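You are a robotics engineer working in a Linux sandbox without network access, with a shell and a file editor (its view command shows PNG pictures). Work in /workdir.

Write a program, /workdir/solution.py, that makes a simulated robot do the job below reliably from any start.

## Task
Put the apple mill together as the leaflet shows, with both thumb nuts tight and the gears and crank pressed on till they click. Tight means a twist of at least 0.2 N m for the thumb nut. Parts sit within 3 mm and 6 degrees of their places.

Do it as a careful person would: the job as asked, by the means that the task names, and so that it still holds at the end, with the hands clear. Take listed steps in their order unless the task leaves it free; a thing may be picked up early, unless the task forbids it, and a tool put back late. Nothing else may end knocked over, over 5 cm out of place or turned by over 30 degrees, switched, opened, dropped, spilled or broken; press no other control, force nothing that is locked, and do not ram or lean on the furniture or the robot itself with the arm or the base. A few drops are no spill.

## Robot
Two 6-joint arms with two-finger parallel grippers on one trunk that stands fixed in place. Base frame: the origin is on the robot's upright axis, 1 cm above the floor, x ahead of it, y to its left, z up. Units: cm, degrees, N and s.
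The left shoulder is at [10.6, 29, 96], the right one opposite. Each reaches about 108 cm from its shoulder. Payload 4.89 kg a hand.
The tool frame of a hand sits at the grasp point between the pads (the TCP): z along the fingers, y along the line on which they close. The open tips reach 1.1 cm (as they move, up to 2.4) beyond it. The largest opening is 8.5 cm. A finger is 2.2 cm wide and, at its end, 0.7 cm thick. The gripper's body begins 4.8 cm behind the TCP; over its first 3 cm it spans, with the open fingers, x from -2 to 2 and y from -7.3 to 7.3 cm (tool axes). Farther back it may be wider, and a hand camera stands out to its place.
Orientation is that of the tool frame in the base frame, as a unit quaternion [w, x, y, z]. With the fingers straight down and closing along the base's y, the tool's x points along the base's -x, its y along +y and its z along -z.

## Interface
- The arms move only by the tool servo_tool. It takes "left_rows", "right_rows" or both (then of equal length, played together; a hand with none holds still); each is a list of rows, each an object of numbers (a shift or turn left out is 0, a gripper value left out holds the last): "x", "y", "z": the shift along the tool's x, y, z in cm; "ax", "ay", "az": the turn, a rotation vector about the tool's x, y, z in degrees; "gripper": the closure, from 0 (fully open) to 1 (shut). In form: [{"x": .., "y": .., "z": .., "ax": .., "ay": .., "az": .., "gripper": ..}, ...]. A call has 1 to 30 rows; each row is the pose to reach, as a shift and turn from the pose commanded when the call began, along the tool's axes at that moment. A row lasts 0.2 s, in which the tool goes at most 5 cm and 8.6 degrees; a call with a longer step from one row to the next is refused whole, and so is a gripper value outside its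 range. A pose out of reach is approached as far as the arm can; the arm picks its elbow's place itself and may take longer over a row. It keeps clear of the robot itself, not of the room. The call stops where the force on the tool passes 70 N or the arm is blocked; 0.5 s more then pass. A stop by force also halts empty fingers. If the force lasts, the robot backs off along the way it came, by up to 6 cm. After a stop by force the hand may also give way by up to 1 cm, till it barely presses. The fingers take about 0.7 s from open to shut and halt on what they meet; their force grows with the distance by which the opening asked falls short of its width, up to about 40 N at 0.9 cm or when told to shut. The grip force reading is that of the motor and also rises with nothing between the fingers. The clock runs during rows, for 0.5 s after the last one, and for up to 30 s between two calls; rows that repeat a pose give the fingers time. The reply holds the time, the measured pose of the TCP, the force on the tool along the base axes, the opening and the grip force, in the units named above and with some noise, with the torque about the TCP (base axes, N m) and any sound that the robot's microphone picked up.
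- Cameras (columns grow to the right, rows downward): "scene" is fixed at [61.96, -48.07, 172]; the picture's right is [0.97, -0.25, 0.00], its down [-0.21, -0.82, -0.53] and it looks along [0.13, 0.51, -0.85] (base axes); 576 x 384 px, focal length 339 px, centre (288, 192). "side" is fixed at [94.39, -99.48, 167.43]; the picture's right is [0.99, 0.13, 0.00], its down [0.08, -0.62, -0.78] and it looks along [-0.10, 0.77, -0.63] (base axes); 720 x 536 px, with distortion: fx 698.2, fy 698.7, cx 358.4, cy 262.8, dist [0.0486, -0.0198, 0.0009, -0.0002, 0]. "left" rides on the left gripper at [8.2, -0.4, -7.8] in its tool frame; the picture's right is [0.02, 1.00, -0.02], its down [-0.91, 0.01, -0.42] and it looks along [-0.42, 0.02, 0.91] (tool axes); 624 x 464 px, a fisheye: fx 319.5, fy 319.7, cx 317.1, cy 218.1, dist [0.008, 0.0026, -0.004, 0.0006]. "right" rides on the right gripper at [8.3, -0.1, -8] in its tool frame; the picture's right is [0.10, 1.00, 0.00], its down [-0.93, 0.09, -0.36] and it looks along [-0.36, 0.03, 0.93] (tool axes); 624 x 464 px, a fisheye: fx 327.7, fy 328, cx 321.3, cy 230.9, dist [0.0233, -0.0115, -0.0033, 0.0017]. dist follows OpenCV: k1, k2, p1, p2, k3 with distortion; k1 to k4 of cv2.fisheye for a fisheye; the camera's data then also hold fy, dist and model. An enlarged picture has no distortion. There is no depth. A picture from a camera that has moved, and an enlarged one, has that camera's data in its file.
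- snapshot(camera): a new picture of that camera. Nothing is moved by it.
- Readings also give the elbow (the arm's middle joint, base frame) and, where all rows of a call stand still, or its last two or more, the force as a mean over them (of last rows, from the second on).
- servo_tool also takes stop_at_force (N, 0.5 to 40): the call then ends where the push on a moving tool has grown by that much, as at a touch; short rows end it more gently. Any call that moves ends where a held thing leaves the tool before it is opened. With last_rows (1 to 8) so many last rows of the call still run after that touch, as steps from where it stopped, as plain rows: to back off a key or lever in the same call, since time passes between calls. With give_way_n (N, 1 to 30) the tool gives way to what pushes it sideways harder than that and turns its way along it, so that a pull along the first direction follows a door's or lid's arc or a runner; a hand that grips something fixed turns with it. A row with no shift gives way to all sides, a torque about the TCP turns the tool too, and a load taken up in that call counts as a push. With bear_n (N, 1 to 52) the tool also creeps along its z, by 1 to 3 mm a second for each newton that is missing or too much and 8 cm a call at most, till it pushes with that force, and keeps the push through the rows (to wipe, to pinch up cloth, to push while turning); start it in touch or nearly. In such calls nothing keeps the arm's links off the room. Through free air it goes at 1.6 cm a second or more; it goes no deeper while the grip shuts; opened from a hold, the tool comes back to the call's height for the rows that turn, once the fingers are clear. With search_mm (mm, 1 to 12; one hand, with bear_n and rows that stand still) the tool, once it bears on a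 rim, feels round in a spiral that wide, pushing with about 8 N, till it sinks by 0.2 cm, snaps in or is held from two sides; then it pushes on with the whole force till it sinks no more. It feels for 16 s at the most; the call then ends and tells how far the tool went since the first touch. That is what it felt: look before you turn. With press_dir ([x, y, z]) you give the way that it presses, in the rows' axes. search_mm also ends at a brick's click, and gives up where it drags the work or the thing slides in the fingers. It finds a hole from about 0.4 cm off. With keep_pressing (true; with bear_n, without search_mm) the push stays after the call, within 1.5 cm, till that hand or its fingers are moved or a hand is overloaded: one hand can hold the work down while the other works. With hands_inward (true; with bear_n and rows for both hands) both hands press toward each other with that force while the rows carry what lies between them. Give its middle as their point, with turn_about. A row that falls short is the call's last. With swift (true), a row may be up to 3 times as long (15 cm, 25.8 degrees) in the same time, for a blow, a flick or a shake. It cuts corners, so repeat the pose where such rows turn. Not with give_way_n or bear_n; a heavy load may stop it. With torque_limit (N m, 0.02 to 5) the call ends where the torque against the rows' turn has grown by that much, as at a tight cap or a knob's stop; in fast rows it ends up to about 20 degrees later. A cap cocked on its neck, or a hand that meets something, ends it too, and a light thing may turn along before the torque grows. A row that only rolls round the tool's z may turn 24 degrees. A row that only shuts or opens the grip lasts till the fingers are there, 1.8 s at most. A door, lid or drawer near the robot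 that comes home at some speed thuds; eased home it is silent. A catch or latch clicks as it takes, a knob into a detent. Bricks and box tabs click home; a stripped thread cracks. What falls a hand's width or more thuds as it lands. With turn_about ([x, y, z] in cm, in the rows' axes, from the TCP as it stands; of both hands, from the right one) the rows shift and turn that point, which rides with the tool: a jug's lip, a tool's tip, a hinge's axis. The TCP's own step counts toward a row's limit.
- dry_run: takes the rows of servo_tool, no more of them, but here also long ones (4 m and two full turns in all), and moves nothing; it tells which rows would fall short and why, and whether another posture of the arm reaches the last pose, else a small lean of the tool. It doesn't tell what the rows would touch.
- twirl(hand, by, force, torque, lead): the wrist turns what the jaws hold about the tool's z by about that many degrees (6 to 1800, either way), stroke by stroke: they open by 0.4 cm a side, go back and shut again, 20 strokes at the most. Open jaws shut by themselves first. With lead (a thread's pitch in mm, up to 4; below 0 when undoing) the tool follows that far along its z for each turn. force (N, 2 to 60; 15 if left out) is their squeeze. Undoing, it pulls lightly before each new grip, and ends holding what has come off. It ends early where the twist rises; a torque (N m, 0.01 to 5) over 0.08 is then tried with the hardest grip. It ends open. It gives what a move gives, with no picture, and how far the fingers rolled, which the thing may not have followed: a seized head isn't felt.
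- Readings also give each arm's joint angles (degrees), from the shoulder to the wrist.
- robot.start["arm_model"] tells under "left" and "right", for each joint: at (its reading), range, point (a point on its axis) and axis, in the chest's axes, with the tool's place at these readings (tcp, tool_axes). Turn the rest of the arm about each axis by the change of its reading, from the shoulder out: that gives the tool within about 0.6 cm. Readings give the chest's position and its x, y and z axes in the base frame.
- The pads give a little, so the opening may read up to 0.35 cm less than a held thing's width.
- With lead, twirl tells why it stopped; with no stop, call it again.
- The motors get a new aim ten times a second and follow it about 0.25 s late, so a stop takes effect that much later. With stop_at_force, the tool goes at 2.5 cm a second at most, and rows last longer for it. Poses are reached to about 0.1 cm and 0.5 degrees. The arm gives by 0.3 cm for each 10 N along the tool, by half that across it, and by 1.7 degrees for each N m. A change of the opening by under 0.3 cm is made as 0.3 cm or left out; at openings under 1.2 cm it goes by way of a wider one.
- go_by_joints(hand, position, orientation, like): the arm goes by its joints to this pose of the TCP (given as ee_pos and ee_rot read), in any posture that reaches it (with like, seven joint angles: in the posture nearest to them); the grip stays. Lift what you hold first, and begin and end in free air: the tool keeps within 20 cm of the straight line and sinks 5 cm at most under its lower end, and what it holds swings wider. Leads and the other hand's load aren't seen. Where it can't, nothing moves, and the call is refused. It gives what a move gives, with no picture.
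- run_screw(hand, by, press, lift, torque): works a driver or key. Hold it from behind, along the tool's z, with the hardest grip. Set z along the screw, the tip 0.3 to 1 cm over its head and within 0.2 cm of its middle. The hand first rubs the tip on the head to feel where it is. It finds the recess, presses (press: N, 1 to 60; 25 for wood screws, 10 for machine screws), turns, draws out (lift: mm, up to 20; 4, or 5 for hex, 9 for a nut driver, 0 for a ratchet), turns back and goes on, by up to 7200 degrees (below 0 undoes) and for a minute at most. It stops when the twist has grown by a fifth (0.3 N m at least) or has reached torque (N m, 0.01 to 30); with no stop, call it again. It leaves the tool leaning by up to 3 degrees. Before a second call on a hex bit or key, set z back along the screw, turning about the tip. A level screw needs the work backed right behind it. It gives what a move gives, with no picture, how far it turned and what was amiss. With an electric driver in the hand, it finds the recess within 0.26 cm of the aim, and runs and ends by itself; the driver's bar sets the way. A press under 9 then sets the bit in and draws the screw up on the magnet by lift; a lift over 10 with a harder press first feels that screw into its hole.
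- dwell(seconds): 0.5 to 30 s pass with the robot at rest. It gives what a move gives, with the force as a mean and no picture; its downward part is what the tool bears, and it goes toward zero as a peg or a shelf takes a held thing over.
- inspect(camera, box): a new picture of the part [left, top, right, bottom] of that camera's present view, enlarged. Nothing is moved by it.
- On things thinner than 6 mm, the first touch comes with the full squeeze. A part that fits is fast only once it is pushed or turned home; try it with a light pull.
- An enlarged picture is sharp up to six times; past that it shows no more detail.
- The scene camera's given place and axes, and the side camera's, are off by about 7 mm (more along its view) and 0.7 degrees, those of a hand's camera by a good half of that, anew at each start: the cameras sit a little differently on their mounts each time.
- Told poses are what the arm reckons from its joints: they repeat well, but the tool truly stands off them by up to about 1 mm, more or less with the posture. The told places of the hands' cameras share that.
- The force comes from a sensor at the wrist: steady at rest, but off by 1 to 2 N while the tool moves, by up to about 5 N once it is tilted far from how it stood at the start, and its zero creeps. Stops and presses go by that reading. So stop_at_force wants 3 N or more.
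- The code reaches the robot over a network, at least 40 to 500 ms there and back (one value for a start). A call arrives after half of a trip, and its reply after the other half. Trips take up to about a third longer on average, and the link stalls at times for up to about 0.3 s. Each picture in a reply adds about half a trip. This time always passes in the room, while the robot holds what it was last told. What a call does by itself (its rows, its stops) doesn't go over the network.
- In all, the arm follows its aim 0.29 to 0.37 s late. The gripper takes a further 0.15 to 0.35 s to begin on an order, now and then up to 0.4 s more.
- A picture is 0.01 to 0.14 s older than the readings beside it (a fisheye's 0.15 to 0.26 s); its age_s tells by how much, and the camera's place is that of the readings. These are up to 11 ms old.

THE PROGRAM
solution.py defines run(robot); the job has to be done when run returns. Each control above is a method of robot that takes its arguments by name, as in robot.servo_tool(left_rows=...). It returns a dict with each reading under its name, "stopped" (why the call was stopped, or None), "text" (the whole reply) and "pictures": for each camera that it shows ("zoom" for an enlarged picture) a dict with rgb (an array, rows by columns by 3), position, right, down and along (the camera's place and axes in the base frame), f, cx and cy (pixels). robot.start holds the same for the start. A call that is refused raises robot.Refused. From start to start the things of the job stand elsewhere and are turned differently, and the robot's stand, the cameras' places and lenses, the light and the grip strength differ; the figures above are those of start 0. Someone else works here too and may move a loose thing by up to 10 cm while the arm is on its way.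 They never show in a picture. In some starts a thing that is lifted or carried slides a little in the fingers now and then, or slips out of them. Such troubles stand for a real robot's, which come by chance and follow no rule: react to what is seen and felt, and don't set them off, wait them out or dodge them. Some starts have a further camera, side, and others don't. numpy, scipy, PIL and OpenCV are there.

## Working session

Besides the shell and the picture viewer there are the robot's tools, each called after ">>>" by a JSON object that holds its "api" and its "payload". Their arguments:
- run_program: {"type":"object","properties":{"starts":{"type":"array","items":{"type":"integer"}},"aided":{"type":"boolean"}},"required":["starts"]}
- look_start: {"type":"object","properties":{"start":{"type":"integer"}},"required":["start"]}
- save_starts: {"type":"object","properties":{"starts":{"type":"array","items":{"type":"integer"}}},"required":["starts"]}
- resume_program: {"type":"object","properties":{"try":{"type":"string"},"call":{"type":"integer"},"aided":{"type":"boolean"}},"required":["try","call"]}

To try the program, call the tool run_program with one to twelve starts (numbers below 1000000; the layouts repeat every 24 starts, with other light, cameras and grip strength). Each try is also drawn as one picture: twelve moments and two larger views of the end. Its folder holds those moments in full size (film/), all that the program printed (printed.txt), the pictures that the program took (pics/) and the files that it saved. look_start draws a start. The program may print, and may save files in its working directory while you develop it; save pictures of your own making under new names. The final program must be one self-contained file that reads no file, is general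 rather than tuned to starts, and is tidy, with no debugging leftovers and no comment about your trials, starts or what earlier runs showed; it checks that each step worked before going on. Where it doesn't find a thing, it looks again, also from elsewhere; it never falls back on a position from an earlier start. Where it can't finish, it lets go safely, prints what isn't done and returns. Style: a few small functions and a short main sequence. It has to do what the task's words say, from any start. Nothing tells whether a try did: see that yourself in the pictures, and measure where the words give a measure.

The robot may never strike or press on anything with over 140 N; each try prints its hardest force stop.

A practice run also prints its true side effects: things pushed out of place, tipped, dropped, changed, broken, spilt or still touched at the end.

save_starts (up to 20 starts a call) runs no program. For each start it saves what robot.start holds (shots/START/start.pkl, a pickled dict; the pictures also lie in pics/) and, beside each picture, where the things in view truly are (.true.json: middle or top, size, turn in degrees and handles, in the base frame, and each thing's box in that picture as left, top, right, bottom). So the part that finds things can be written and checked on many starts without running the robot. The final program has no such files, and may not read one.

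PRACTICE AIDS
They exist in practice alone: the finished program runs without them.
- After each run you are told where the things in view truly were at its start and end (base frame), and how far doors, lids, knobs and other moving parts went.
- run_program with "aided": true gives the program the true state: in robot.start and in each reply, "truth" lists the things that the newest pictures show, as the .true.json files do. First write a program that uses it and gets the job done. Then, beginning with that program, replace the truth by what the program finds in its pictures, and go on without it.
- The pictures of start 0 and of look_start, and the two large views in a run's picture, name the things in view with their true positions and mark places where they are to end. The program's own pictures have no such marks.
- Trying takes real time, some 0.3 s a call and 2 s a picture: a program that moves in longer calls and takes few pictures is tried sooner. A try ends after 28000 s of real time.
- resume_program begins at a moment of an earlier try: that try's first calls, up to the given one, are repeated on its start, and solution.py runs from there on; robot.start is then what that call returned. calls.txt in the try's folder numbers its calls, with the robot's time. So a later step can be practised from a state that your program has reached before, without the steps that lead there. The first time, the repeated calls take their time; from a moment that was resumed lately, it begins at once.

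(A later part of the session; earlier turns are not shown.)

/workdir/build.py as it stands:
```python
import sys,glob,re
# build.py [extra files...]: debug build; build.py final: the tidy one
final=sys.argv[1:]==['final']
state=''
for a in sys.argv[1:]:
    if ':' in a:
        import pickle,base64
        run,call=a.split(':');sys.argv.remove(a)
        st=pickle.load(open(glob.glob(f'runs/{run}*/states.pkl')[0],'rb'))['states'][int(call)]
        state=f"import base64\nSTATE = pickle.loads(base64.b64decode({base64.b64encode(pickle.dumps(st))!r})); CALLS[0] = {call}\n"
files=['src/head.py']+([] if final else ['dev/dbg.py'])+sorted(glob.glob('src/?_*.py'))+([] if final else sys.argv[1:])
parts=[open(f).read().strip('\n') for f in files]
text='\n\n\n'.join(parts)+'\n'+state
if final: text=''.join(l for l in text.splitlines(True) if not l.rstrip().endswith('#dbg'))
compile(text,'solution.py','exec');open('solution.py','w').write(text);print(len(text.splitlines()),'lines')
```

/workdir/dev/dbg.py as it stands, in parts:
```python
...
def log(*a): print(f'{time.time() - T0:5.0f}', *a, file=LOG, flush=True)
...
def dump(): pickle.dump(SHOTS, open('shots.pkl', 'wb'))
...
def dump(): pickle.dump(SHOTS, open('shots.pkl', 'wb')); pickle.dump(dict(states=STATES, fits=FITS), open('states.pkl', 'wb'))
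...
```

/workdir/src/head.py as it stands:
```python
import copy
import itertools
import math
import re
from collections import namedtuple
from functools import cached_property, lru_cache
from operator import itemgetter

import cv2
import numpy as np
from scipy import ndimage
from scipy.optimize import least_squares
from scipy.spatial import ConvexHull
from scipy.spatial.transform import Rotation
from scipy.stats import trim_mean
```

```bash
cd /workdir && cat dev/dbg.py dev/lib.py dev/plan_test.py dev/pt.sh dev/lg.sh dev/see.py dev/run_a.py dev/run_b.py dev/fails.py; ls runs runs/016*; ls start0/pics shots/0 shots/0/pics pics
```

```text
import time, pickle
np.set_printoptions(suppress=True, linewidth=200, precision=2)
LOG = open('log.txt', 'w')
T0 = time.time()
SHOTS = []
CALLS = [0]
def log(*a): print(f'{time.time() - T0:5.0f}', *a, file=LOG, flush=True)
def trace(arm, tool, aim, arguments):
    CALLS[0] += 1
    rows = arguments.get(arm.side + '_rows', [])
    err = numbers(inv(aim) @ arm.pose) if aim is not None else ''
    extra = {k: v for k, v in arguments.items() if not k.endswith('_rows')}
    log(f'  #{CALLS[0]}', arm.side[0], tool if tool != 'servo_tool' else '', len(rows), extra or '', 'at', arm.pose[:3, 3], 'err', err, 'F', arm.force, 'w', arm.opening, arm.stopped or '')
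    for l in arm.text.split('\n'):
        if l.strip() and not l.startswith(('left_', 'right_', 'clock', 'chest')) and 'joints allow' not in l: log('       >', l)
def keep(arm, picture, reply):
    CALLS[0] += 1
    SHOTS.append(dict(side=arm.side, pic=dict(picture, rgb=cv2.imencode('.png', np.asarray(picture['rgb']))[1]), pose=arm.pose, opening=arm.opening, correction=arm.correction, mount=arm.mount, truth=reply.get('truth'), call=CALLS[0]))
    log(f'  #{CALLS[0]}', arm.side[0], 'shot', len(SHOTS) - 1)
def dump(): pickle.dump(SHOTS, open('shots.pkl', 'wb'))
FITS = []
def drawn(views, thing, found, others): FITS.append(dict(shot=len(SHOTS) - 1, name=thing.kind.name, expected=thing.pose, pose=found.pose, score=found.score))
STATES = {}
def checkpoint(bench, tag):
    STATES[CALLS[0]] = dict(tag=tag, things=[(t.kind.name, t.pose, t.seat, (t.held, t.grip and t.kind.grips.index(t.grip))) for t in bench.things], table=bench.table, area=bench.area,
        arms=[dict(mounts=a.mounts[:], correction=a.correction, aim=a.aim, load=a.load and bench.things.index(a.load)) for a in bench.arms])
    log('checkpoint', CALLS[0], tag)
def dump(): pickle.dump(SHOTS, open('shots.pkl', 'wb')); pickle.dump(dict(states=STATES, fits=FITS), open('states.pkl', 'wb'))
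def kinds(): return {k.name: k for k in globals().values() if isinstance(k, Kind)}
def restore(bench, state):
    K = kinds(); bench.things = []
    for name, T, seat, grip in state['things']:
        t = Thing(K[name], T); t.seat = seat; bench.things.append(t)
        if isinstance(grip, tuple) and grip[1] is not None: t.held, t.grip = grip[0], t.kind.grips[grip[1]]
    bench.table, bench.area, bench.frame = state['table'], state['area'], bench.all(FRAME)[0]
    for a, s in zip(bench.arms, state['arms']):
        a.mounts, a.correction, a.load = s['mounts'][:], s['correction'], None if s['load'] is None else bench.things[s['load']]
        a.mount = motion(trim_mean(a.mounts, 0.25))
STATE = None
class Proxy:
    def __init__(s, robot): s.robot = robot; s.start = robot.dwell(seconds=0.5); CALLS[0] += 1
    def __getattr__(s, name): return getattr(s.robot, name)
def resumed(robot):
    b = Bench(Proxy(robot)); restore(b, STATE); return b
import glob,os,pickle,sys,time
_cwd=os.getcwd();os.makedirs('/tmp/w',exist_ok=True);os.chdir('/tmp/w')
for _f in ['/workdir/src/head.py','/workdir/dev/dbg.py']+sorted(glob.glob('/workdir/src/?_*.py')): exec(compile(open(_f).read(),_f,'exec'))
os.chdir(_cwd)
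def shots(run):
    f=glob.glob(f'/workdir/runs/{run}/shots.pkl')[0];L=pickle.load(open(f,'rb'))
    for s in L: s['pic']=dict(s['pic'],rgb=cv2.imdecode(s['pic']['rgb'],1))
    return L
def view_of(s,correction=None):
    c=s['correction'] if correction is None else correction
    return View(s['pic'],c,[(jaws(round(s['opening'],1)),inv(s['mount']@c))],s['side'])
def draw(view,items,color=(0,255,0),k=1,im=None):
    if im is None: im=cv2.resize(view.rgb,None,fx=k,fy=k,interpolation=cv2.INTER_CUBIC)
    for i,(sh,T) in enumerate(items):
        e=view.edges(sh,T,[a for j,a in enumerate(items) if j!=i])
        for p,q in zip(view.project(apply(T,e[:,:3]-.06*e[:,3:])),view.project(apply(T,e[:,:3]+.06*e[:,3:]))):
            cv2.line(im,tuple(((p+.5)*k*16-8).astype(int)),tuple(((q+.5)*k*16-8).astype(int)),color,1,cv2.LINE_AA,4)
    return im
def sheet(ims,cols,out='/tmp/m.png',sc=1):
    h=max(i.shape[0] for i in ims);w=max(i.shape[1] for i in ims);W=np.zeros((h*((len(ims)+cols-1)//cols),w*cols,3),np.uint8)
    for k,i in enumerate(ims): W[h*(k//cols):h*(k//cols)+i.shape[0],w*(k%cols):w*(k%cols)+i.shape[1]]=i
    cv2.imwrite(out,cv2.resize(W,None,fx=sc,fy=sc,interpolation=cv2.INTER_AREA)[...,::-1])
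sys.path.insert(0,'/workdir/dev')
from tr import truth
class FakeArm:
    def __init__(s,side):
        s.side=side;s.pose=s.aim=mirrored(side,PARKED);s.joints=posture(side,s.pose);s.opening=8.5;s.load=None
        s.mount=pose(Rotation.from_matrix(np.array([[.0,1,0],[-.91,.0,-.42],[-.42,.0,.91]]).T).as_matrix(),(8.3,-.1,-8));s.housing=housing(s.mount)
def fake_bench(start):
    b=Bench.__new__(Bench);b.arms=[FakeArm(s) for s in HANDS];K=kinds();TR=truth(start);b.things=[]
    b.table=[t['foot_top_z'][0] for t in TR if t['name']=='mill frame'][0]
    for t in TR:
        k=K[t['name'].replace('mill ','')];st=k.stances[0]
        if k is CRANK: st=k.stances[2] if t['foot_top_z'][1]-t['foot_top_z'][0]>4 else k.stances[0]
        T=turn('z',t['yaw'])@st;m=apply(T,k.shape.middle);b.things.append(Thing(k,shift(t['centre'][0]-m[0],t['centre'][1]-m[1],b.table)@T))
    b.frame=b.all(FRAME)[0];c=b.all(CRANK)[0]
    if min(gap(c.shape,c.pose,*o) for o in b.besides(c))<1 and abs(c.pose[2,2])<.5:
        m=apply(c.pose,c.shape.middle)*(1,1,0);c.pose=max((shift(*m)@turn('z',a)@shift(d)@shift(*-m)@c.pose for a in range(0,360,30) for d in(0,2)),key=lambda T:min(gap(c.shape,T,*o,2) for o in b.besides(c)))
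    if not b.all(REST):
        A,B=b.all(LONG_ROLLER)[0].pose,b.all(SHORT_ROLLER)[0].pose;b.things.append(Thing(REST,shift(*(B-A)[:2,3]/2,-4)@A))
    C=np.vstack([apply(t.pose,t.shape.corners)[:,:2] for t in b.things]);b.grain=C
    if os.path.exists(f'/workdir/dev/leaf_{start}.pkl'):
        T,P,z=pickle.load(open(f'/workdir/dev/leaf_{start}.pkl','rb'));b.things.append(Thing(LEAFLET,shift(z=b.table-z)@T));b.grain=P[abs(P[:,2]-z)<.25,:2]
    else: b.grain=np.vstack([C+(x,y) for x in(3,4,5,6) for y in(-12,12)])
    b.area=table_area(np.vstack([apply(t.pose,t.shape.corners)[:,:2] for t in b.things]),b.grain)
    return b

def topmap(b,k=5):
    im=np.full((170*k,100*k,3),255,np.uint8);px=lambda P:np.int32(np.c_[(P[:,0]-35)*k,(85-P[:,1])*k])
    for t in b.things:
        for so in t.shape.solids: cv2.polylines(im,[cv2.convexHull(px(apply(t.pose,np.vstack(so[:2]))))],1,(0,0,0) if t.seat is None else (0,140,0),1)
    for a in b.arms:
        for sh in(jaws(round(a.opening,1)),a.housing):
            for so in sh.solids: cv2.polylines(im,[cv2.convexHull(px(apply(a.pose,np.vstack(so[:2]))))],1,(255,0,0),1)
        B,R=arm_balls(a.side,a.joints)
        for p,r in zip(px(B),R): cv2.circle(im,tuple(map(int,p)),int(r*k),(255,170,170),1)
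    G=np.mgrid[35:135:1,-85:85:1].reshape(2,-1).T
    for p in px(G[on_table(b,G[:,None].astype(float))]): cv2.circle(im,tuple(map(int,p)),0,(150,150,255))
    return im
# plan_test.py starts...: the whole job on a fake bench (planning and routes only)
exec(open('/workdir/dev/lib.py').read())
V='-v' in sys.argv
log=(lambda *a:print('   ',*a)) if V else (lambda *a:0)
def setp(a,T): a.pose=a.aim=T;a.joints=posture(a.side,T);assert not np.isnan(a.joints).any(),'unreachable'
def follow(a,poses,opening=None,**k):
    for T in poses:
        q=a.joints;setp(a,T);assert abs(a.joints-q).max()<60,('jump',q,a.joints)
    if opening is not None: a.opening=max(opening,a.target) if opening==0 else opening
    return True
FakeArm.follow=follow;FakeArm.slide=Arm.slide;FakeArm.open=Arm.open;FakeArm.look=lambda s:None;FakeArm.target=0
Bench.confirm=lambda *a:None
def see_load(b,arm,v): b.put(arm.load,arm.pose@arm.load.held)
_take=take;NOTES=[]
def take(b,plan): plan.arm.target=plan.grip.width;NOTES.append(f"{plan.part.kind.name.split()[-1][:3]}{plan.arm.side[0].upper()}{plan.cost:.0f}{'' if plan.direct else '>'}");_take(b,plan);plan.arm.target=0
def press(s):
    h=s.bench.other(s.arm);prop(s.bench,h,s.place[0,3]);h.slide(shift(*s.inward()*2.1)@h.aim@shift(z=-3),1)
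def insert(s): s.line_up();s.arm.slide(s.tool(0))
def leave(s): let_go(s.bench,s.arm);s.part.seat=s.place
Fitting.press=press;Fitting.insert=insert;Fitting.leave=leave;Fitting.tighten=lambda s:0
for a in [a for a in sys.argv[1:] if a[0]!='-']:
    s=int(a.rstrip('m'));b=fake_bench(s%100);t=time.time();NOTES.clear()
    if s>=100 or a[-1]=='m':
        r=np.random.default_rng(s);M=shift(80+r.uniform(-3,3),r.uniform(-8,8))@turn('z',r.uniform(-6,6))@shift(-80) if s>=100 else np.eye(4)
        for th in b.things: th.pose=M@(MIRROR@th.pose@(np.diag([-1.,1,1,1]) if th.kind is not LEAFLET else MIRROR) if a[-1]=='m' else th.pose)
        b.area=table_area(np.vstack([apply(t.pose,t.shape.corners)[:,:2] for t in b.things]),apply(M,np.c_[b.grain*(1,-1 if a[-1]=='m' else 1),0*b.grain[:,0]])[:,:2])
    F=b.frame.pose
    try:
        stand_frame(b)
        for seat in seats(b): mount(b,seat)
        clear_hands(b);res='ok'
    except (Trouble,AssertionError) as e:
        res=f'FAIL {e}';cv2.imwrite(f'/tmp/fail_{a}.png',cv2.putText(topmap(b,4),a,(5,25),0,1,(0,0,0),2))
        if V: import traceback;traceback.print_exc()
    G=b.frame.pose
    print(a,F[:2,3].round(),round(heading(F)),'->',G[:2,3].round(),round(heading(G)),' '.join(NOTES),res,round(time.time()-t),'s',flush=True)
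#!/bin/bash
# pt.sh "starts for core 1" "starts for core 2"
cd /workdir; export OMP_NUM_THREADS=1 OPENBLAS_NUM_THREADS=1
(timeout 570 python3 dev/plan_test.py $1 > /tmp/r0.txt 2>&1 & timeout 570 python3 dev/plan_test.py $2 > /tmp/r1.txt 2>&1; wait); tail -n 14 -q /tmp/r0.txt /tmp/r1.txt
#!/bin/bash
# lg.sh run : compact log
f=$(ls -d /workdir/runs/$1*/log.txt | head -1)
grep -v -e "> stopped" -e " shot " $f | sed -e 's/the force on the tool changed by as much as was asked.*/TOUCH/' -e 's/ (\(left\|right\) hand)//' -e "s/{'stop_at_force': \([0-9.]*\)}/sf\1/" -e 's/  */ /g' -e 's/\[ /[/g' -e 's/ \]/]/g' -e 's/-0\.\([] ]\)/0\1/g' -e 's/\([[ -]\)0\./\1./g' | cut -c1-${2:-220}
# see.py run shot[:zoom]... : overlays of the fits made on those shots
exec(open('/workdir/dev/lib.py').read())
run=glob.glob(f'/workdir/runs/{sys.argv[1]}*')[0].split('/')[-1];L=shots(run);FT=pickle.load(open(f'/workdir/runs/{run}/states.pkl','rb'))['fits'];K=kinds();ims=[]
for a in sys.argv[2:]:
    raw=a.endswith('r');a=a.rstrip('r');n,k=(a.split(':')+['1'])[:2];n=int(n);k=float(k);v=view_of(L[n]);fs={f['name']:f for f in FT if f['shot']==n}
    items=[(K[f['name']].shape,f['pose']) for f in fs.values()]
    im=draw(v,[] if raw else items,k=k)
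    if k>1:
        small=min(items,key=lambda i:i[0].radius) if items else None
        c=v.project(apply(small[1],small[0].middle[None]))[0] if small else v.project(apply(L[n]['pose'],np.array([[0,0,2.]])))[0]
        x,y=np.clip(c*k-(312,232),0,np.array(im.shape[1::-1])-(624,464)).astype(int);im=im[y:y+464,x:x+624].copy()
    cv2.putText(im,str(n),(5,18),0,.6,(255,255,0),2);ims.append(im)
sheet(ims,min(len(ims),2 if len(ims)<5 else 3),sc=1 if len(ims)<5 else .8)
import traceback
def loose(b,k): return min((p for p in b.all(k) if p.seat is None),key=lambda p:norm((p.pose-b.frame.pose)[:3,3]))
def run(robot):
    try:
        b=Bench(robot);b.survey();checkpoint(b,'survey')
        mount(b,loose(b,DISH),Seat([shift(z=1.45)],UP,13,1.2))
        mount(b,loose(b,SHORT_ROLLER),Seat([shift(-AXLE,0,AXLE_HEIGHT)],UP,5.5,1.8))
        mount(b,loose(b,LONG_ROLLER),Seat([shift(AXLE,0,AXLE_HEIGHT)],UP,5.5,1.8))
        for s in SIDES: mount(b,loose(b,BOARD),Seat([shift(s*6.6,0,8.05)],UP,7.1,4.5))
        for s in SIDES: mount(b,loose(b,BAR),Seat([shift(0,s*WALL,WALL_TOP)],UP,5.2,2.55))
    except Exception: log(traceback.format_exc())
    dump()
import traceback
def loose(b,k): return min((p for p in b.all(k) if p.seat is None),key=lambda p:norm((p.pose-b.frame.pose)[:3,3]))
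def on_shaft(x,y): return shift(x,y,AXLE_HEIGHT)@turn('x',90)
def run(robot):
    try:
        b=resumed(robot)
        part=loose(b,SMALL_GEAR);seat=Seat([on_shaft(-AXLE,-8.15)],OUT,6,3.1)
        plan,S=fetch(b,part,seat);arm=plan.arm
        tool=offer(b,arm,seat,S);checkpoint(b,'hover gear')
        arm.slide(tool(-0.3),0.1,stop_at_force=5);log('height',height(b,arm,seat,S));sight(b,arm,1);log('height',height(b,arm,seat,S));checkpoint(b,'gear on')
        for k in range(8):
            d=arm.pose[:3,:3].T@b.frame.pose[:3,1]*0.15
            arm.call('servo_tool',None,**{arm.side+'_rows':[dict(zip('xyz',d.tolist()))]*3})
            log('height',height(b,arm,seat,S))
        sight(b,arm,3);log('height',height(b,arm,seat,S))
    except Exception: log(traceback.format_exc())
    dump()
import cv2,sys,numpy as np
cv2.imwrite('/tmp/m.png',np.hstack([cv2.imread(f'/tmp/fail_{a}.png')[:,:350] for a in sys.argv[1:]])[...,::-1])
runs:
002_start0
003_start5
004_start0
005_start0
006_start0
007_start0
008_start0
010_start0
012_start3
013_start1
013_start34
013_start4
013_start7
013_start8
014_start3
015_start3
016_start3

runs/016_start3:
calls.txt
film
film.png
log.txt
pics
printed.txt
shots.pkl
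solution.py
states.pkl
pics:

shots/0:
pics
start.pkl

shots/0/pics:
000_left.json
000_left.png
000_left.true.json
000_right.json
000_right.png
000_right.true.json
000_scene.json
000_scene.png
000_scene.true.json
000_side.json
000_side.png
000_side.true.json

start0/pics:
000_left.json
000_left.png
000_right.json
000_right.png
000_scene.json
000_scene.png
000_side.json
000_side.png
```

View /workdir/start0/pics/000_side.png

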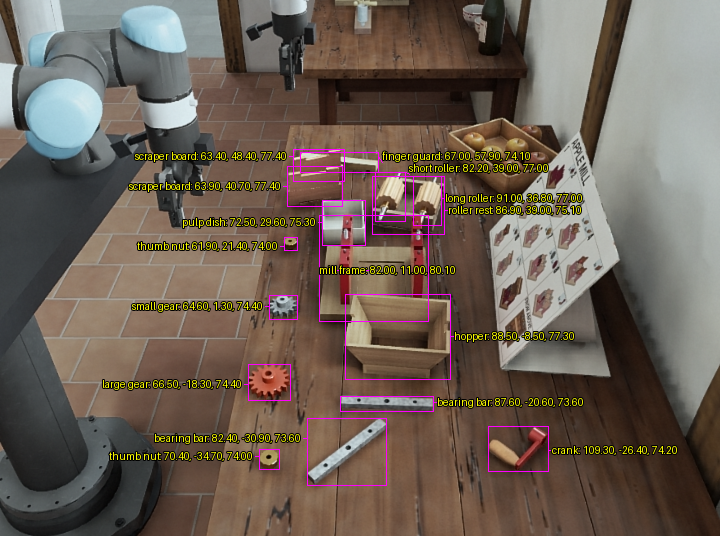

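```bash
cd /workdir && cat > dev/wrap.py <<'EOF'
import traceback
_run = run
def run(robot):
    try: _run(robot)
    except Exception: log(traceback.format_exc()); print(traceback.format_exc()[-600:])
    dump()
EOF
python3 build.py dev/wrap.py
```

```text
1643 lines
```

>>> {"api": "run_program", "payload": {"starts": [3], "aided": true}}

```text
start 3: the program ran to its end; ended at 648 s after 289 calls; force stops 0; side effects: ac nut0 on the floor; picture: runs/017_start3/film.png
truly, at the start (base frame, cm): mill frame middle [72.5, 26.3, 80.3], turned -170.0 degrees; pulp dish middle [78.3, 46.9, 75.4], turned 82.0 degrees; long roller middle [85.0, 1.3, 77.1], turned -67.0 degrees; short roller middle [82.5, 10.0, 77.1], turned -67.0 degrees; scraper board middle [52.9, 46.8, 77.5], turned -61.0 degrees; bearing bar middle [80.7, -7.3, 73.7], turned 11.0 degrees; scraper board middle [60.4, 56.5, 77.5], turned -89.0 degrees; bearing bar middle [85.3, -13.2, 73.7], turned 17.0 degrees; hopper middle [75.7, 65.7, 77.4], turned 174.0 degrees; finger guard middle [57.8, 75.5, 74.2], turned 121.0 degrees; large gear middle [78.8, -25.5, 74.5], turned -175.0 degrees; small gear middle [64.4, 4.7, 74.5], turned 107.0 degrees; crank middle [66.3, -18.0, 74.3], turned 144.0 degrees; thumb nut middle [56.0, 23.1, 74.1], turned 127.0 degrees; thumb nut middle [60.5, -11.7, 74.1], turned 161.0 degrees; roller rest middle [84.8, 6.0, 75.2], turned -67.0 degrees
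truly, at the end (base frame, cm): mill frame middle [72.6, 26.4, 80.3], turned -170.0 degrees; pulp dish middle [72.8, 25.1, 76.8], turned -170.0 degrees; long roller middle [69.6, 26.3, 84.6], turned -170.0 degrees; short roller middle [75.6, 26.2, 84.6], turned -170.0 degrees; scraper board middle [66.3, 24.0, 85.5], turned -170.0 degrees; bearing bar middle [71.6, 32.1, 85.9], turned 10.0 degrees; scraper board middle [79.3, 26.3, 85.5], turned -170.0 degrees; bearing bar middle [74.0, 18.1, 85.9], turned 10.0 degrees; hopper middle [75.7, 65.7, 77.4], turned 174.0 degrees; finger guard middle [57.8, 75.5, 74.2], turned 121.0 degrees; large gear middle [78.8, -25.5, 74.5], turned -175.0 degrees; small gear middle [64.4, 4.7, 74.5], turned 107.0 degrees; crank middle [66.3, -18.0, 74.3], turned 144.0 degrees; thumb nut middle [60.5, -11.7, 74.1], turned 161.0 degrees
Mishap: the thumb nut slipped out of the fingers.
Mishap: there is no way to move the thumb nut.
Mishap: there is no way to move the thumb nut.
Mishap: there is no way to move the thumb nut.
Mishap: there is no way to move the thumb nut.
not done
```

```bash
cd /workdir && dev/lg.sh 017 200 > /tmp/l.txt; grep -n -e plan -e TROUBLE -e seated /tmp/l.txt; n=$(grep -n "plan thumb" /tmp/l.txt | head -1 | cut -d: -f1); sed -n "$n,$((n+32))p" /tmp/l.txt
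```

```text
47: 77 plan pulp dish left .0 direct [72.74 24.99 74.62] tool z [. 0 -1.] [0 0 -1.]
76: 127 seated pulp dish .6 [.09 .01 -.02 .38 -.37 -.22]
78: 128 plan short roller left .3 direct [75.64 25.62 84.59] tool z [. . -1.] [. 0 -1.]
110: 159 seated short roller .52 [-.02 .02 -.04 .42 0 .54]
112: 160 plan long roller left 3.2 direct [69.97 24.48 84.59] tool z [.05 -.12 -.99] [.78 .14 -.61]
139: 190 seated long roller .68 [-.02 . .02 .42 -.07 .11]
141: 190 plan scraper board left 1.1 direct [79.41 26.15 81.24] tool z [0 . -1.] [. 0 -1.]
178: 225 seated scraper board .67 [-.08 .02 -.02 -.05 .73 -.05]
180: 225 plan scraper board left 1.2 direct [66.29 23.81 81.2] tool z [. 0 -1.] [0 . -1.]
207: 259 seated scraper board .67 [.11 -.02 -.02 .12 -.74 .09]
209: 259 plan bearing bar left 3.1 direct [71.57 31.97 85.31] tool z [.17 .03 -.98] [.17 .03 -.99]
236: 295 seated bearing bar .82 [.02 -.04 .06 .04 .27 -.06]
238: 295 plan bearing bar right 2.7 direct [74.12 18.09 85.35] tool z [.17 .05 -.98] [.17 .03 -.98]
266: 333 seated bearing bar .8 [-.03 -.01 .04 .07 -.08 -.03]
268: 333 plan thumb nut left .6 direct [71.6 32.14 86.51] tool z [0 . -1.] [0 0 -1.]
307: 393 TROUBLE the thumb nut slipped out of the fingers
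338: 463 TROUBLE there is no way to move the thumb nut
366: 532 TROUBLE there is no way to move the thumb nut
394: 597 TROUBLE there is no way to move the thumb nut
422: 665 TROUBLE there is no way to move the thumb nut
 333 plan thumb nut left .6 direct [71.6 32.14 86.51] tool z [0 . -1.] [0 0 -1.]
 338 #148 r 30 at [44.88 -57.93 111.97] err [.12 .07 .03 -.23 -.23 -.11] F [-.9 .9 .2] w 2.5 
 339 #149 r 3 at [44.9 -57.93 111.97] err [.1 .07 .03 -.23 -.23 -.11] F [-.5 .9 .] w 2.5 
 342 #150 l 17 at [56.24 23.05 85.11] err [-.18 .02 .06 -.23 -.02 -.18] F [.4 .3 .1] w 4.37 
 343 fit thumb nut .67 104 [-.03 .03 0 . -.01 .06]
 344 #152 l 3 at [56.25 23.08 81.13] err [-.23 .03 .04 -.22 -.01 -.11] F [.4 . .4] w 4.37 
 346 #153 l 11 sf6 at [56.23 23.13 76.12] err [-.22 .08 .05 -.22 -.01 -.11] F [.5 -.1 .5] w 4.37 
 347 #154 l 1 at [56.23 23.14 76.13] err [-.22 .09 .04 -.22 -.01 -.11] F [.4 .1 .7] w 2.89 
 350 #155 l 7 sf16 at [56.22 23.14 79.1] err [-.21 .09 .07 -.22 -.01 -.11] F [.7 .3 -1.3] w 2.89 
 356 #156 l 20 at [71.74 32.25 93.49] err [.08 .15 .04 .15 .29 -.49] F [.4 .1 -.5] w 2.89 
 357 fit thumb nut .5 104 [-.04 .01 -.09 -.08 .03 0]
 357 fit thumb nut .6 104 [.22 .02 -.35 -.1 -.37 .]
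 357 fit frame .71 340 [.03 .18 -.05 -.01 .02 .02]
 359 #158 l 6 sf6 at [71.7 32.31 91.2] err [.14 .19 -.01 .01 .13 -.47] F [.6 -.1 -.7] w 2.89 
 360 fit thumb nut .63 104 [0 . .01 -.02 -.02 0]
 360 fit thumb nut .63 104 [-.02 . .04 -.02 -.38 .]
 360 fit frame .79 339 [.01 0 .01 -.18 0 -.04]
 360 hover off [-.17 .17 .01 .02 -.12 .51]
 362 #160 l 2 sf6 at [71.7 32.31 91.17] err [.19 .19 .05 .03 -.07 -.52] F [.3 -.2 -.6] w 2.89 
 363 fit thumb nut .64 104 [0 0 . -.01 -.02 0]
 363 fit thumb nut .67 104 [.09 0 0 -.01 -4.33 .]
 363 fit frame .79 342 [0 -.02 0 -.08 . .]
 363 hover off [-.18 .17 -.02 .01 -.22 .51]
 364 #162 l 2 sf6 at [71.69 32.22 91.24] err [.12 .17 -.02 -.12 -.19 -.51] F [.1 .3 -1.] w 2.89 
 365 fit thumb nut .65 104 [. 0 . -.03 -.01 0]
 365 fit thumb nut .65 104 [0 0 .01 -.02 -.29 .]
 365 fit frame .78 343 [-.02 -.03 0 -.03 -.01 .01]
 365 hover off [-.07 .15 .03 -.01 -.27 .51]
 365 checkpoint 163 hover thumb nut
 368 #164 l 6 sf6 at [71.71 32.18 90.44] err [.05 .15 -.19 -.11 -.23 -.51] F [-.7 -.2 4.3] w 2.89 
 368 distance .57
 370 fit thumb nut .65 104 [-.01 0 0 0 -.01 .]
 370 fit thumb nut .65 104 [-.05 0 .03 .01 .01 .]
```

View /workdir/runs/017_start3/film.png

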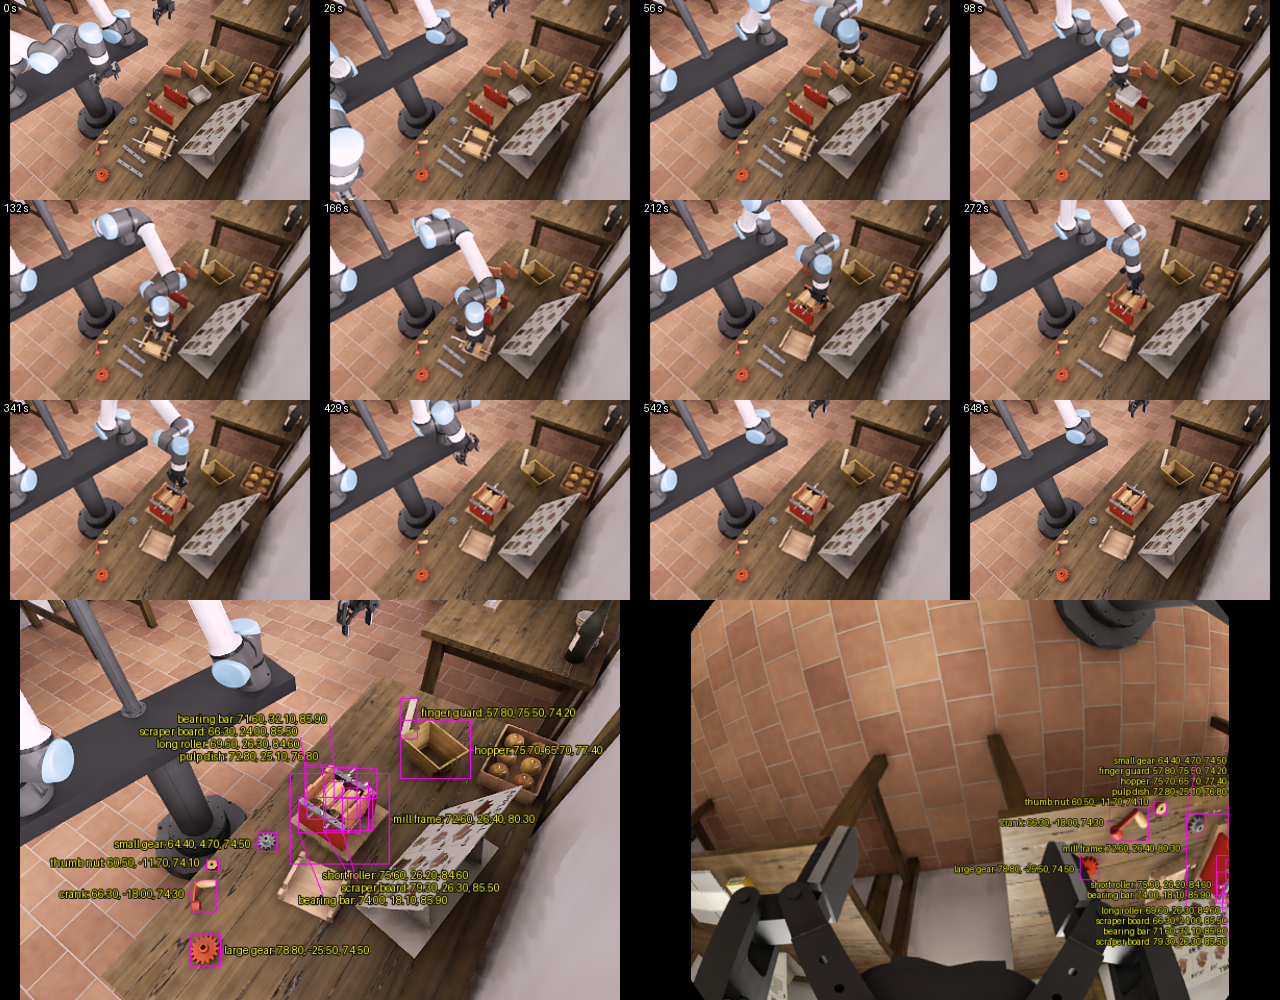

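```bash
cd /workdir && sed -n "300,345p" /tmp/l.txt; grep -n "shot" runs/017*/log.txt | sed -n '/#157/,/#167/p'; ls runs/017*/pics | wc -l
```

```text
 370 fit thumb nut .65 104 [-.05 0 .03 .01 .01 .]
 370 fit frame .81 334 [.01 .02 -.04 -.01 .01 0]
 370 distance .58
 393 #166 l twirl 0 {'hand': 'left', 'by': 1800, 'torque': .35, 'lead': 1.25} at [71.77 31.99 90.18] err F [.1 .3 .2] w .0 the grip shut on nothing
 393 > heard: thud, thud, thud
 393 > fingers rolled: 60.0
 393 > strokes: 1
 393 TROUBLE the thumb nut slipped out of the fingers
 394 #167 l 1 at [71.77 31.99 90.18] err [. 0 . 0 . 0] F [.2 .5 .5] w .82 
 396 #168 l 11 sf10 at [71.78 31.93 95.12] err [.01 -.01 .06 0 . 0] F [.5 .1 -.5] w .82 
 399 #169 l 17 at [45. 57.98 111.96] err [. -.02 .04 -.23 . -.23] F [1.2 .2 .] w .82 
 401 #170 r 17 at [72.98 -34.03 109.87] err [-.08 .02 .1 .02 .02 .24] F [-1.8 1.7 .6] w 8.5 
 405 #172 r 12 at [70.87 -76.06 109.96] err [-.07 -.13 .02 -.08 -.13 -.01] F [-1.7 1.7 .6] w 8.5 
 410 #174 r 16 at [58.93 -64.01 110.06] err [.06 .03 -.06 .14 .12 .02] F [-1.3 1.5 -.2] w 8.5 
 415 #176 r 18 at [63.01 -48.02 109.94] err [.03 -.01 .06 -.12 -.02 .09] F [.2 1. .4] w 8.5 
 418 #178 r 10 at [73.02 -50.01 109.96] err [-.01 -.03 .04 -.01 -.14 .06] F [1. -.1 .8] w 8.5 
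 422 #180 r 12 at [67.03 -9.98 109.96] err [-.04 -.02 .03 -.16 .03 -.12] F [.2 -.6 1.1] w 8.5 
 426 #182 r 15 at [61.08 -24.02 109.99] err [-.08 0 .03 .02 .06 .05] F [.6 -.4 .9] w 8.5 
 429 #184 r 16 at [44.93 -58.01 112.03] err [.07 -.01 -.03 . -.34 .] F [-.3 1.1 .4] w 8.5 
 432 #185 l 17 at [72.98 33.94 110.01] err [.05 .03 .02 -.2 .01 -.21] F [.4 .5 .9] w 8.46 
 436 #187 l 12 at [70.99 76.03 109.99] err [-.03 .01 . 0 .11 .] F [.4 . .5] w 8.46 
 439 #189 l 16 at [58.97 63.97 109.92] err [.04 . .08 .12 .24 .06] F [1. 1. 1.4] w 8.46 
 444 #191 l 18 at [62.96 48. 109.97] err [-.02 -.02 .04 .08 .08 -.1] F [.3 .4 .1] w 8.46 
 447 #193 l 10 at [73.04 49.96 110.04] err [-.01 .03 -.06 -.34 -.12 .01] F [-.1 -.1 -1.2] w 8.46 
 450 #195 l 12 at [67. 10.01 110.02] err [.02 .01 -.01 .08 .14 .03] F [.1 .2 -1.] w 8.46 
 454 #197 l 15 at [61.02 24.04 110.02] err [-.03 .04 0 -.14 -.09 .04] F [.8 -.4 -.7] w 8.46 
 456 fit frame .68 1416 [.06 -.02 .04 .11 .06 .03]
 456 fit hopper .72 1850 [.03 .01 -.02 .03 .05 -.1]
 456 fit finger guard .83 465 [-.04 .04 .02 -.02 -.02 .]
 456 fit roller rest .71 1284 [.04 .06 .03 .01 .02 -.14]
 456 fit crank .67 669 [-.03 -.03 .01 -.15 0 -.02]
 456 fit large gear .53 1262 [.01 .01 -.02 0 . .04]
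 456 fit small gear .58 935 [-.03 .01 .04 0 . -.1]
 456 fit thumb nut .77 282 [-.02 .02 -.02 0 . .]
 456 fit thumb nut .21 328 [.05 .05 0 0 .01 .]
 456 fit apple crate .51 766 [.02 0 -.05 .03 .04 .17]
 456 found thumb nut .77 [60.47 -11.68 73.14] -6
 456 checkpoint 198 survey
 463 TROUBLE there is no way to move the thumb nut
 469 #199 l 16 at [44.97 58.03 111.92] err [.03 .03 .08 .11 . .11] F [.9 .1 .2] w 8.46 
 472 #200 r 18 at [76. -27. 110.96] err [-.02 .01 .04 .01 .1 -.01] F [-1.7 1.3 -.2] w 8.5 
 476 #202 r 12 at [73.98 -69.07 110.96] err [-.08 -.02 .02 -.1 -.13 .15] F [-1.1 1.2 -1.2] w 8.5 
 480 #204 r 16 at [61.95 -57.06 111.05] err [.05 -.02 -.08 -.07 .06 .25] F [-1.2 1. .4] w 8.5 
 485 #206 r 19 at [65.98 -41.01 110.98] err [0 .02 .02 . .06 -.17] F [-.1 1.7 .1] w 8.5 
 488 #208 r 9 at [76. -42.96 111.01] err [-.03 . -.03 .1 .01 .27] F [. -.1 .9] w 8.5 
 491 #210 r 12 at [70. -2.97 110.98] err [-.04 .01 . 0 .21 -.02] F [-.1 -1.2 .6] w 8.5 
340:  357   #157 l shot 55
345:  360   #159 l shot 56
351:  363   #161 l shot 57
357:  365   #163 l shot 58
365:  370   #165 l shot 59
380:  403   #171 r shot 60
382:  407   #173 r shot 61
384:  412   #175 r shot 62
386:  416   #177 r shot 63
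388:  420   #179 r shot 64
390:  423   #181 r shot 65
392:  427   #183 r shot 66
395:  434   #186 l shot 67
397:  437   #188 l shot 68
399:  441   #190 l shot 69
401:  445   #192 l shot 70
403:  448   #194 l shot 71
405:  451   #196 l shot 72
407:  455   #198 l shot 73
423:  474   #201 r shot 74
425:  478   #203 r shot 75
427:  482   #205 r shot 76
429:  486   #207 r shot 77
431:  489   #209 r shot 78
433:  493   #211 r shot 79
435:  496   #213 r shot 80
438:  503   #216 l shot 81
440:  507   #218 l shot 82
442:  511   #220 l shot 83
444:  515   #222 l shot 84
446:  518   #224 l shot 85
448:  521   #226 l shot 86
450:  524   #228 l shot 87
465:  542   #231 r shot 88
467:  545   #233 r shot 89
469:  549   #235 r shot 90
471:  552   #237 r shot 91
473:  556   #239 r shot 92
475:  558   #241 r shot 93
477:  562   #243 r shot 94
480:  569   #246 l shot 95
482:  572   #248 l shot 96
484:  576   #250 l shot 97
486:  580   #252 l shot 98
488:  583   #254 l shot 99
490:  586   #256 l shot 100
492:  589   #258 l shot 101
507:  607   #261 r shot 102
509:  611   #263 r shot 103
511:  615   #265 r shot 104
513:  619   #267 r shot 105
515:  622   #269 r shot 106
517:  625   #271 r shot 107
519:  629   #273 r shot 108
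522:  636   #276 l shot 109
524:  639   #278 l shot 110
526:  643   #280 l shot 111
528:  648   #282 l shot 112
530:  651   #284 l shot 113
532:  654   #286 l shot 114
534:  658   #288 l shot 115
240
```

```bash
cd /workdir && python3 dev/see.py 017 55:2.5 58:2.5 59:2.5 59:2.5r; for r in 015 014; do dev/lg.sh $r 200 | grep -n -A32 "plan thumb" | head -50; done
```

```text
83: 245 plan thumb nut left .6 direct grip [0 . 3.02 . 0 .] tool z [0 . -1.] [0 0 -1.]
84- 249 #145 r 30 at [45.05 -58.03 111.86] err [-.05 -.03 .14 -.11 -.11 .] F [-.5 .1 .2] w 2.5 
85- 250 #146 r 3 at [45.07 -58.02 111.86] err [-.07 -.02 .14 -.11 . .] F [-.8 .7 -.1] w 2.5 
86- 253 #147 l 17 at [56.05 22.9 85.28] err [-.03 -.1 -.12 .23 -.01 -.24] F [.6 .7 .2] w 4.37 
87- 254 fit thumb nut .73 104 [. .04 0 0 -.01 -.04]
88- 255 #149 l 3 at [56.05 22.96 80.74] err [-.03 -.09 -.08 .23 -.01 -.27] F [.6 .2 .7] w 4.37 
89- 256 #150 l 11 sf6 at [56.07 22.97 76.25] err [-.04 -.07 -.09 .23 -.01 .18] F [.2 -.1 .2] w 4.37 
90- 258 #151 l 1 at [56.07 22.97 76.26] err [-.04 -.06 -.08 .18 -.01 .15] F [.1 -.1 .5] w 2.85 
91- 260 #152 l 4 at [56.07 23.01 79.22] err [-.03 -.01 -.03 .15 0 .12] F [.3 .1 -1.5] w 2.85 
92- 267 #153 l 26 at [74.05 18.13 93.48] err [. .05 .04 .03 -.13 -.03] F [.3 .1 -.5] w 2.85 
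93- 269 fit thumb nut .75 106 [.1 .01 -.17 -.06 1.29 .]
94- 269 fit frame .78 228 [.1 .13 -.01 -.02 .14 .03]
95- 270 #155 l 3 at [74.01 18.13 91.09] err [-.01 -.01 -.06 .14 .05 -.05] F [.3 . -.3] w 2.85 
96- 271 fit thumb nut .73 105 [.01 .01 -.02 . .12 .]
97- 271 fit frame .79 229 [-.01 -.01 .04 -.01 .13 -.01]
98- 271 hover off [.02 .02 .02 -.08 -.07 .05]
99- 271 checkpoint 156 hover nut
100- 276 #157 l 12 sf4 at [74.01 18.07 90.4] err [-.05 .06 -.36 .05 .13 -.06] F [-.1 -.5 .2] w 2.85 stopped in row 9: TOUCH
101- 276 height .6620705145443715
102- 376 #159 l twirl 0 {'hand': 'left', 'by': 1800, 'force': 15, 'torque': .3, 'lead': 1.25} at [74.01 18.06 90.09] err F [.5 .2 -.1] w 4.21 
103- 376 > fingers rolled: 920.0
104- 376 > strokes: 6
105- 376 height .35234928841416746 joints [8.3 36.4 77.4 113. 89. -151.3]
106- 376 clock: 395.6
107-left_ee_pos: [74.01, 18.06, 90.09]
108-left_ee_rot: [.006, .984, .176, -.009]
109-left_contact_force: [.5, .2, -.1]
110-left_mean force: [.68, -.14, .1]
111-left_torque: [-.03, .07, .01]
112-left_gripper_width: 4.21
113-left_gripper_force: .0
114-left_joint angles: [8.3, 36.4, .0, 77.4, 113.0, 89.0, -151.3]
115-left_elbow: [30.79, 37.72, 130.2]
```

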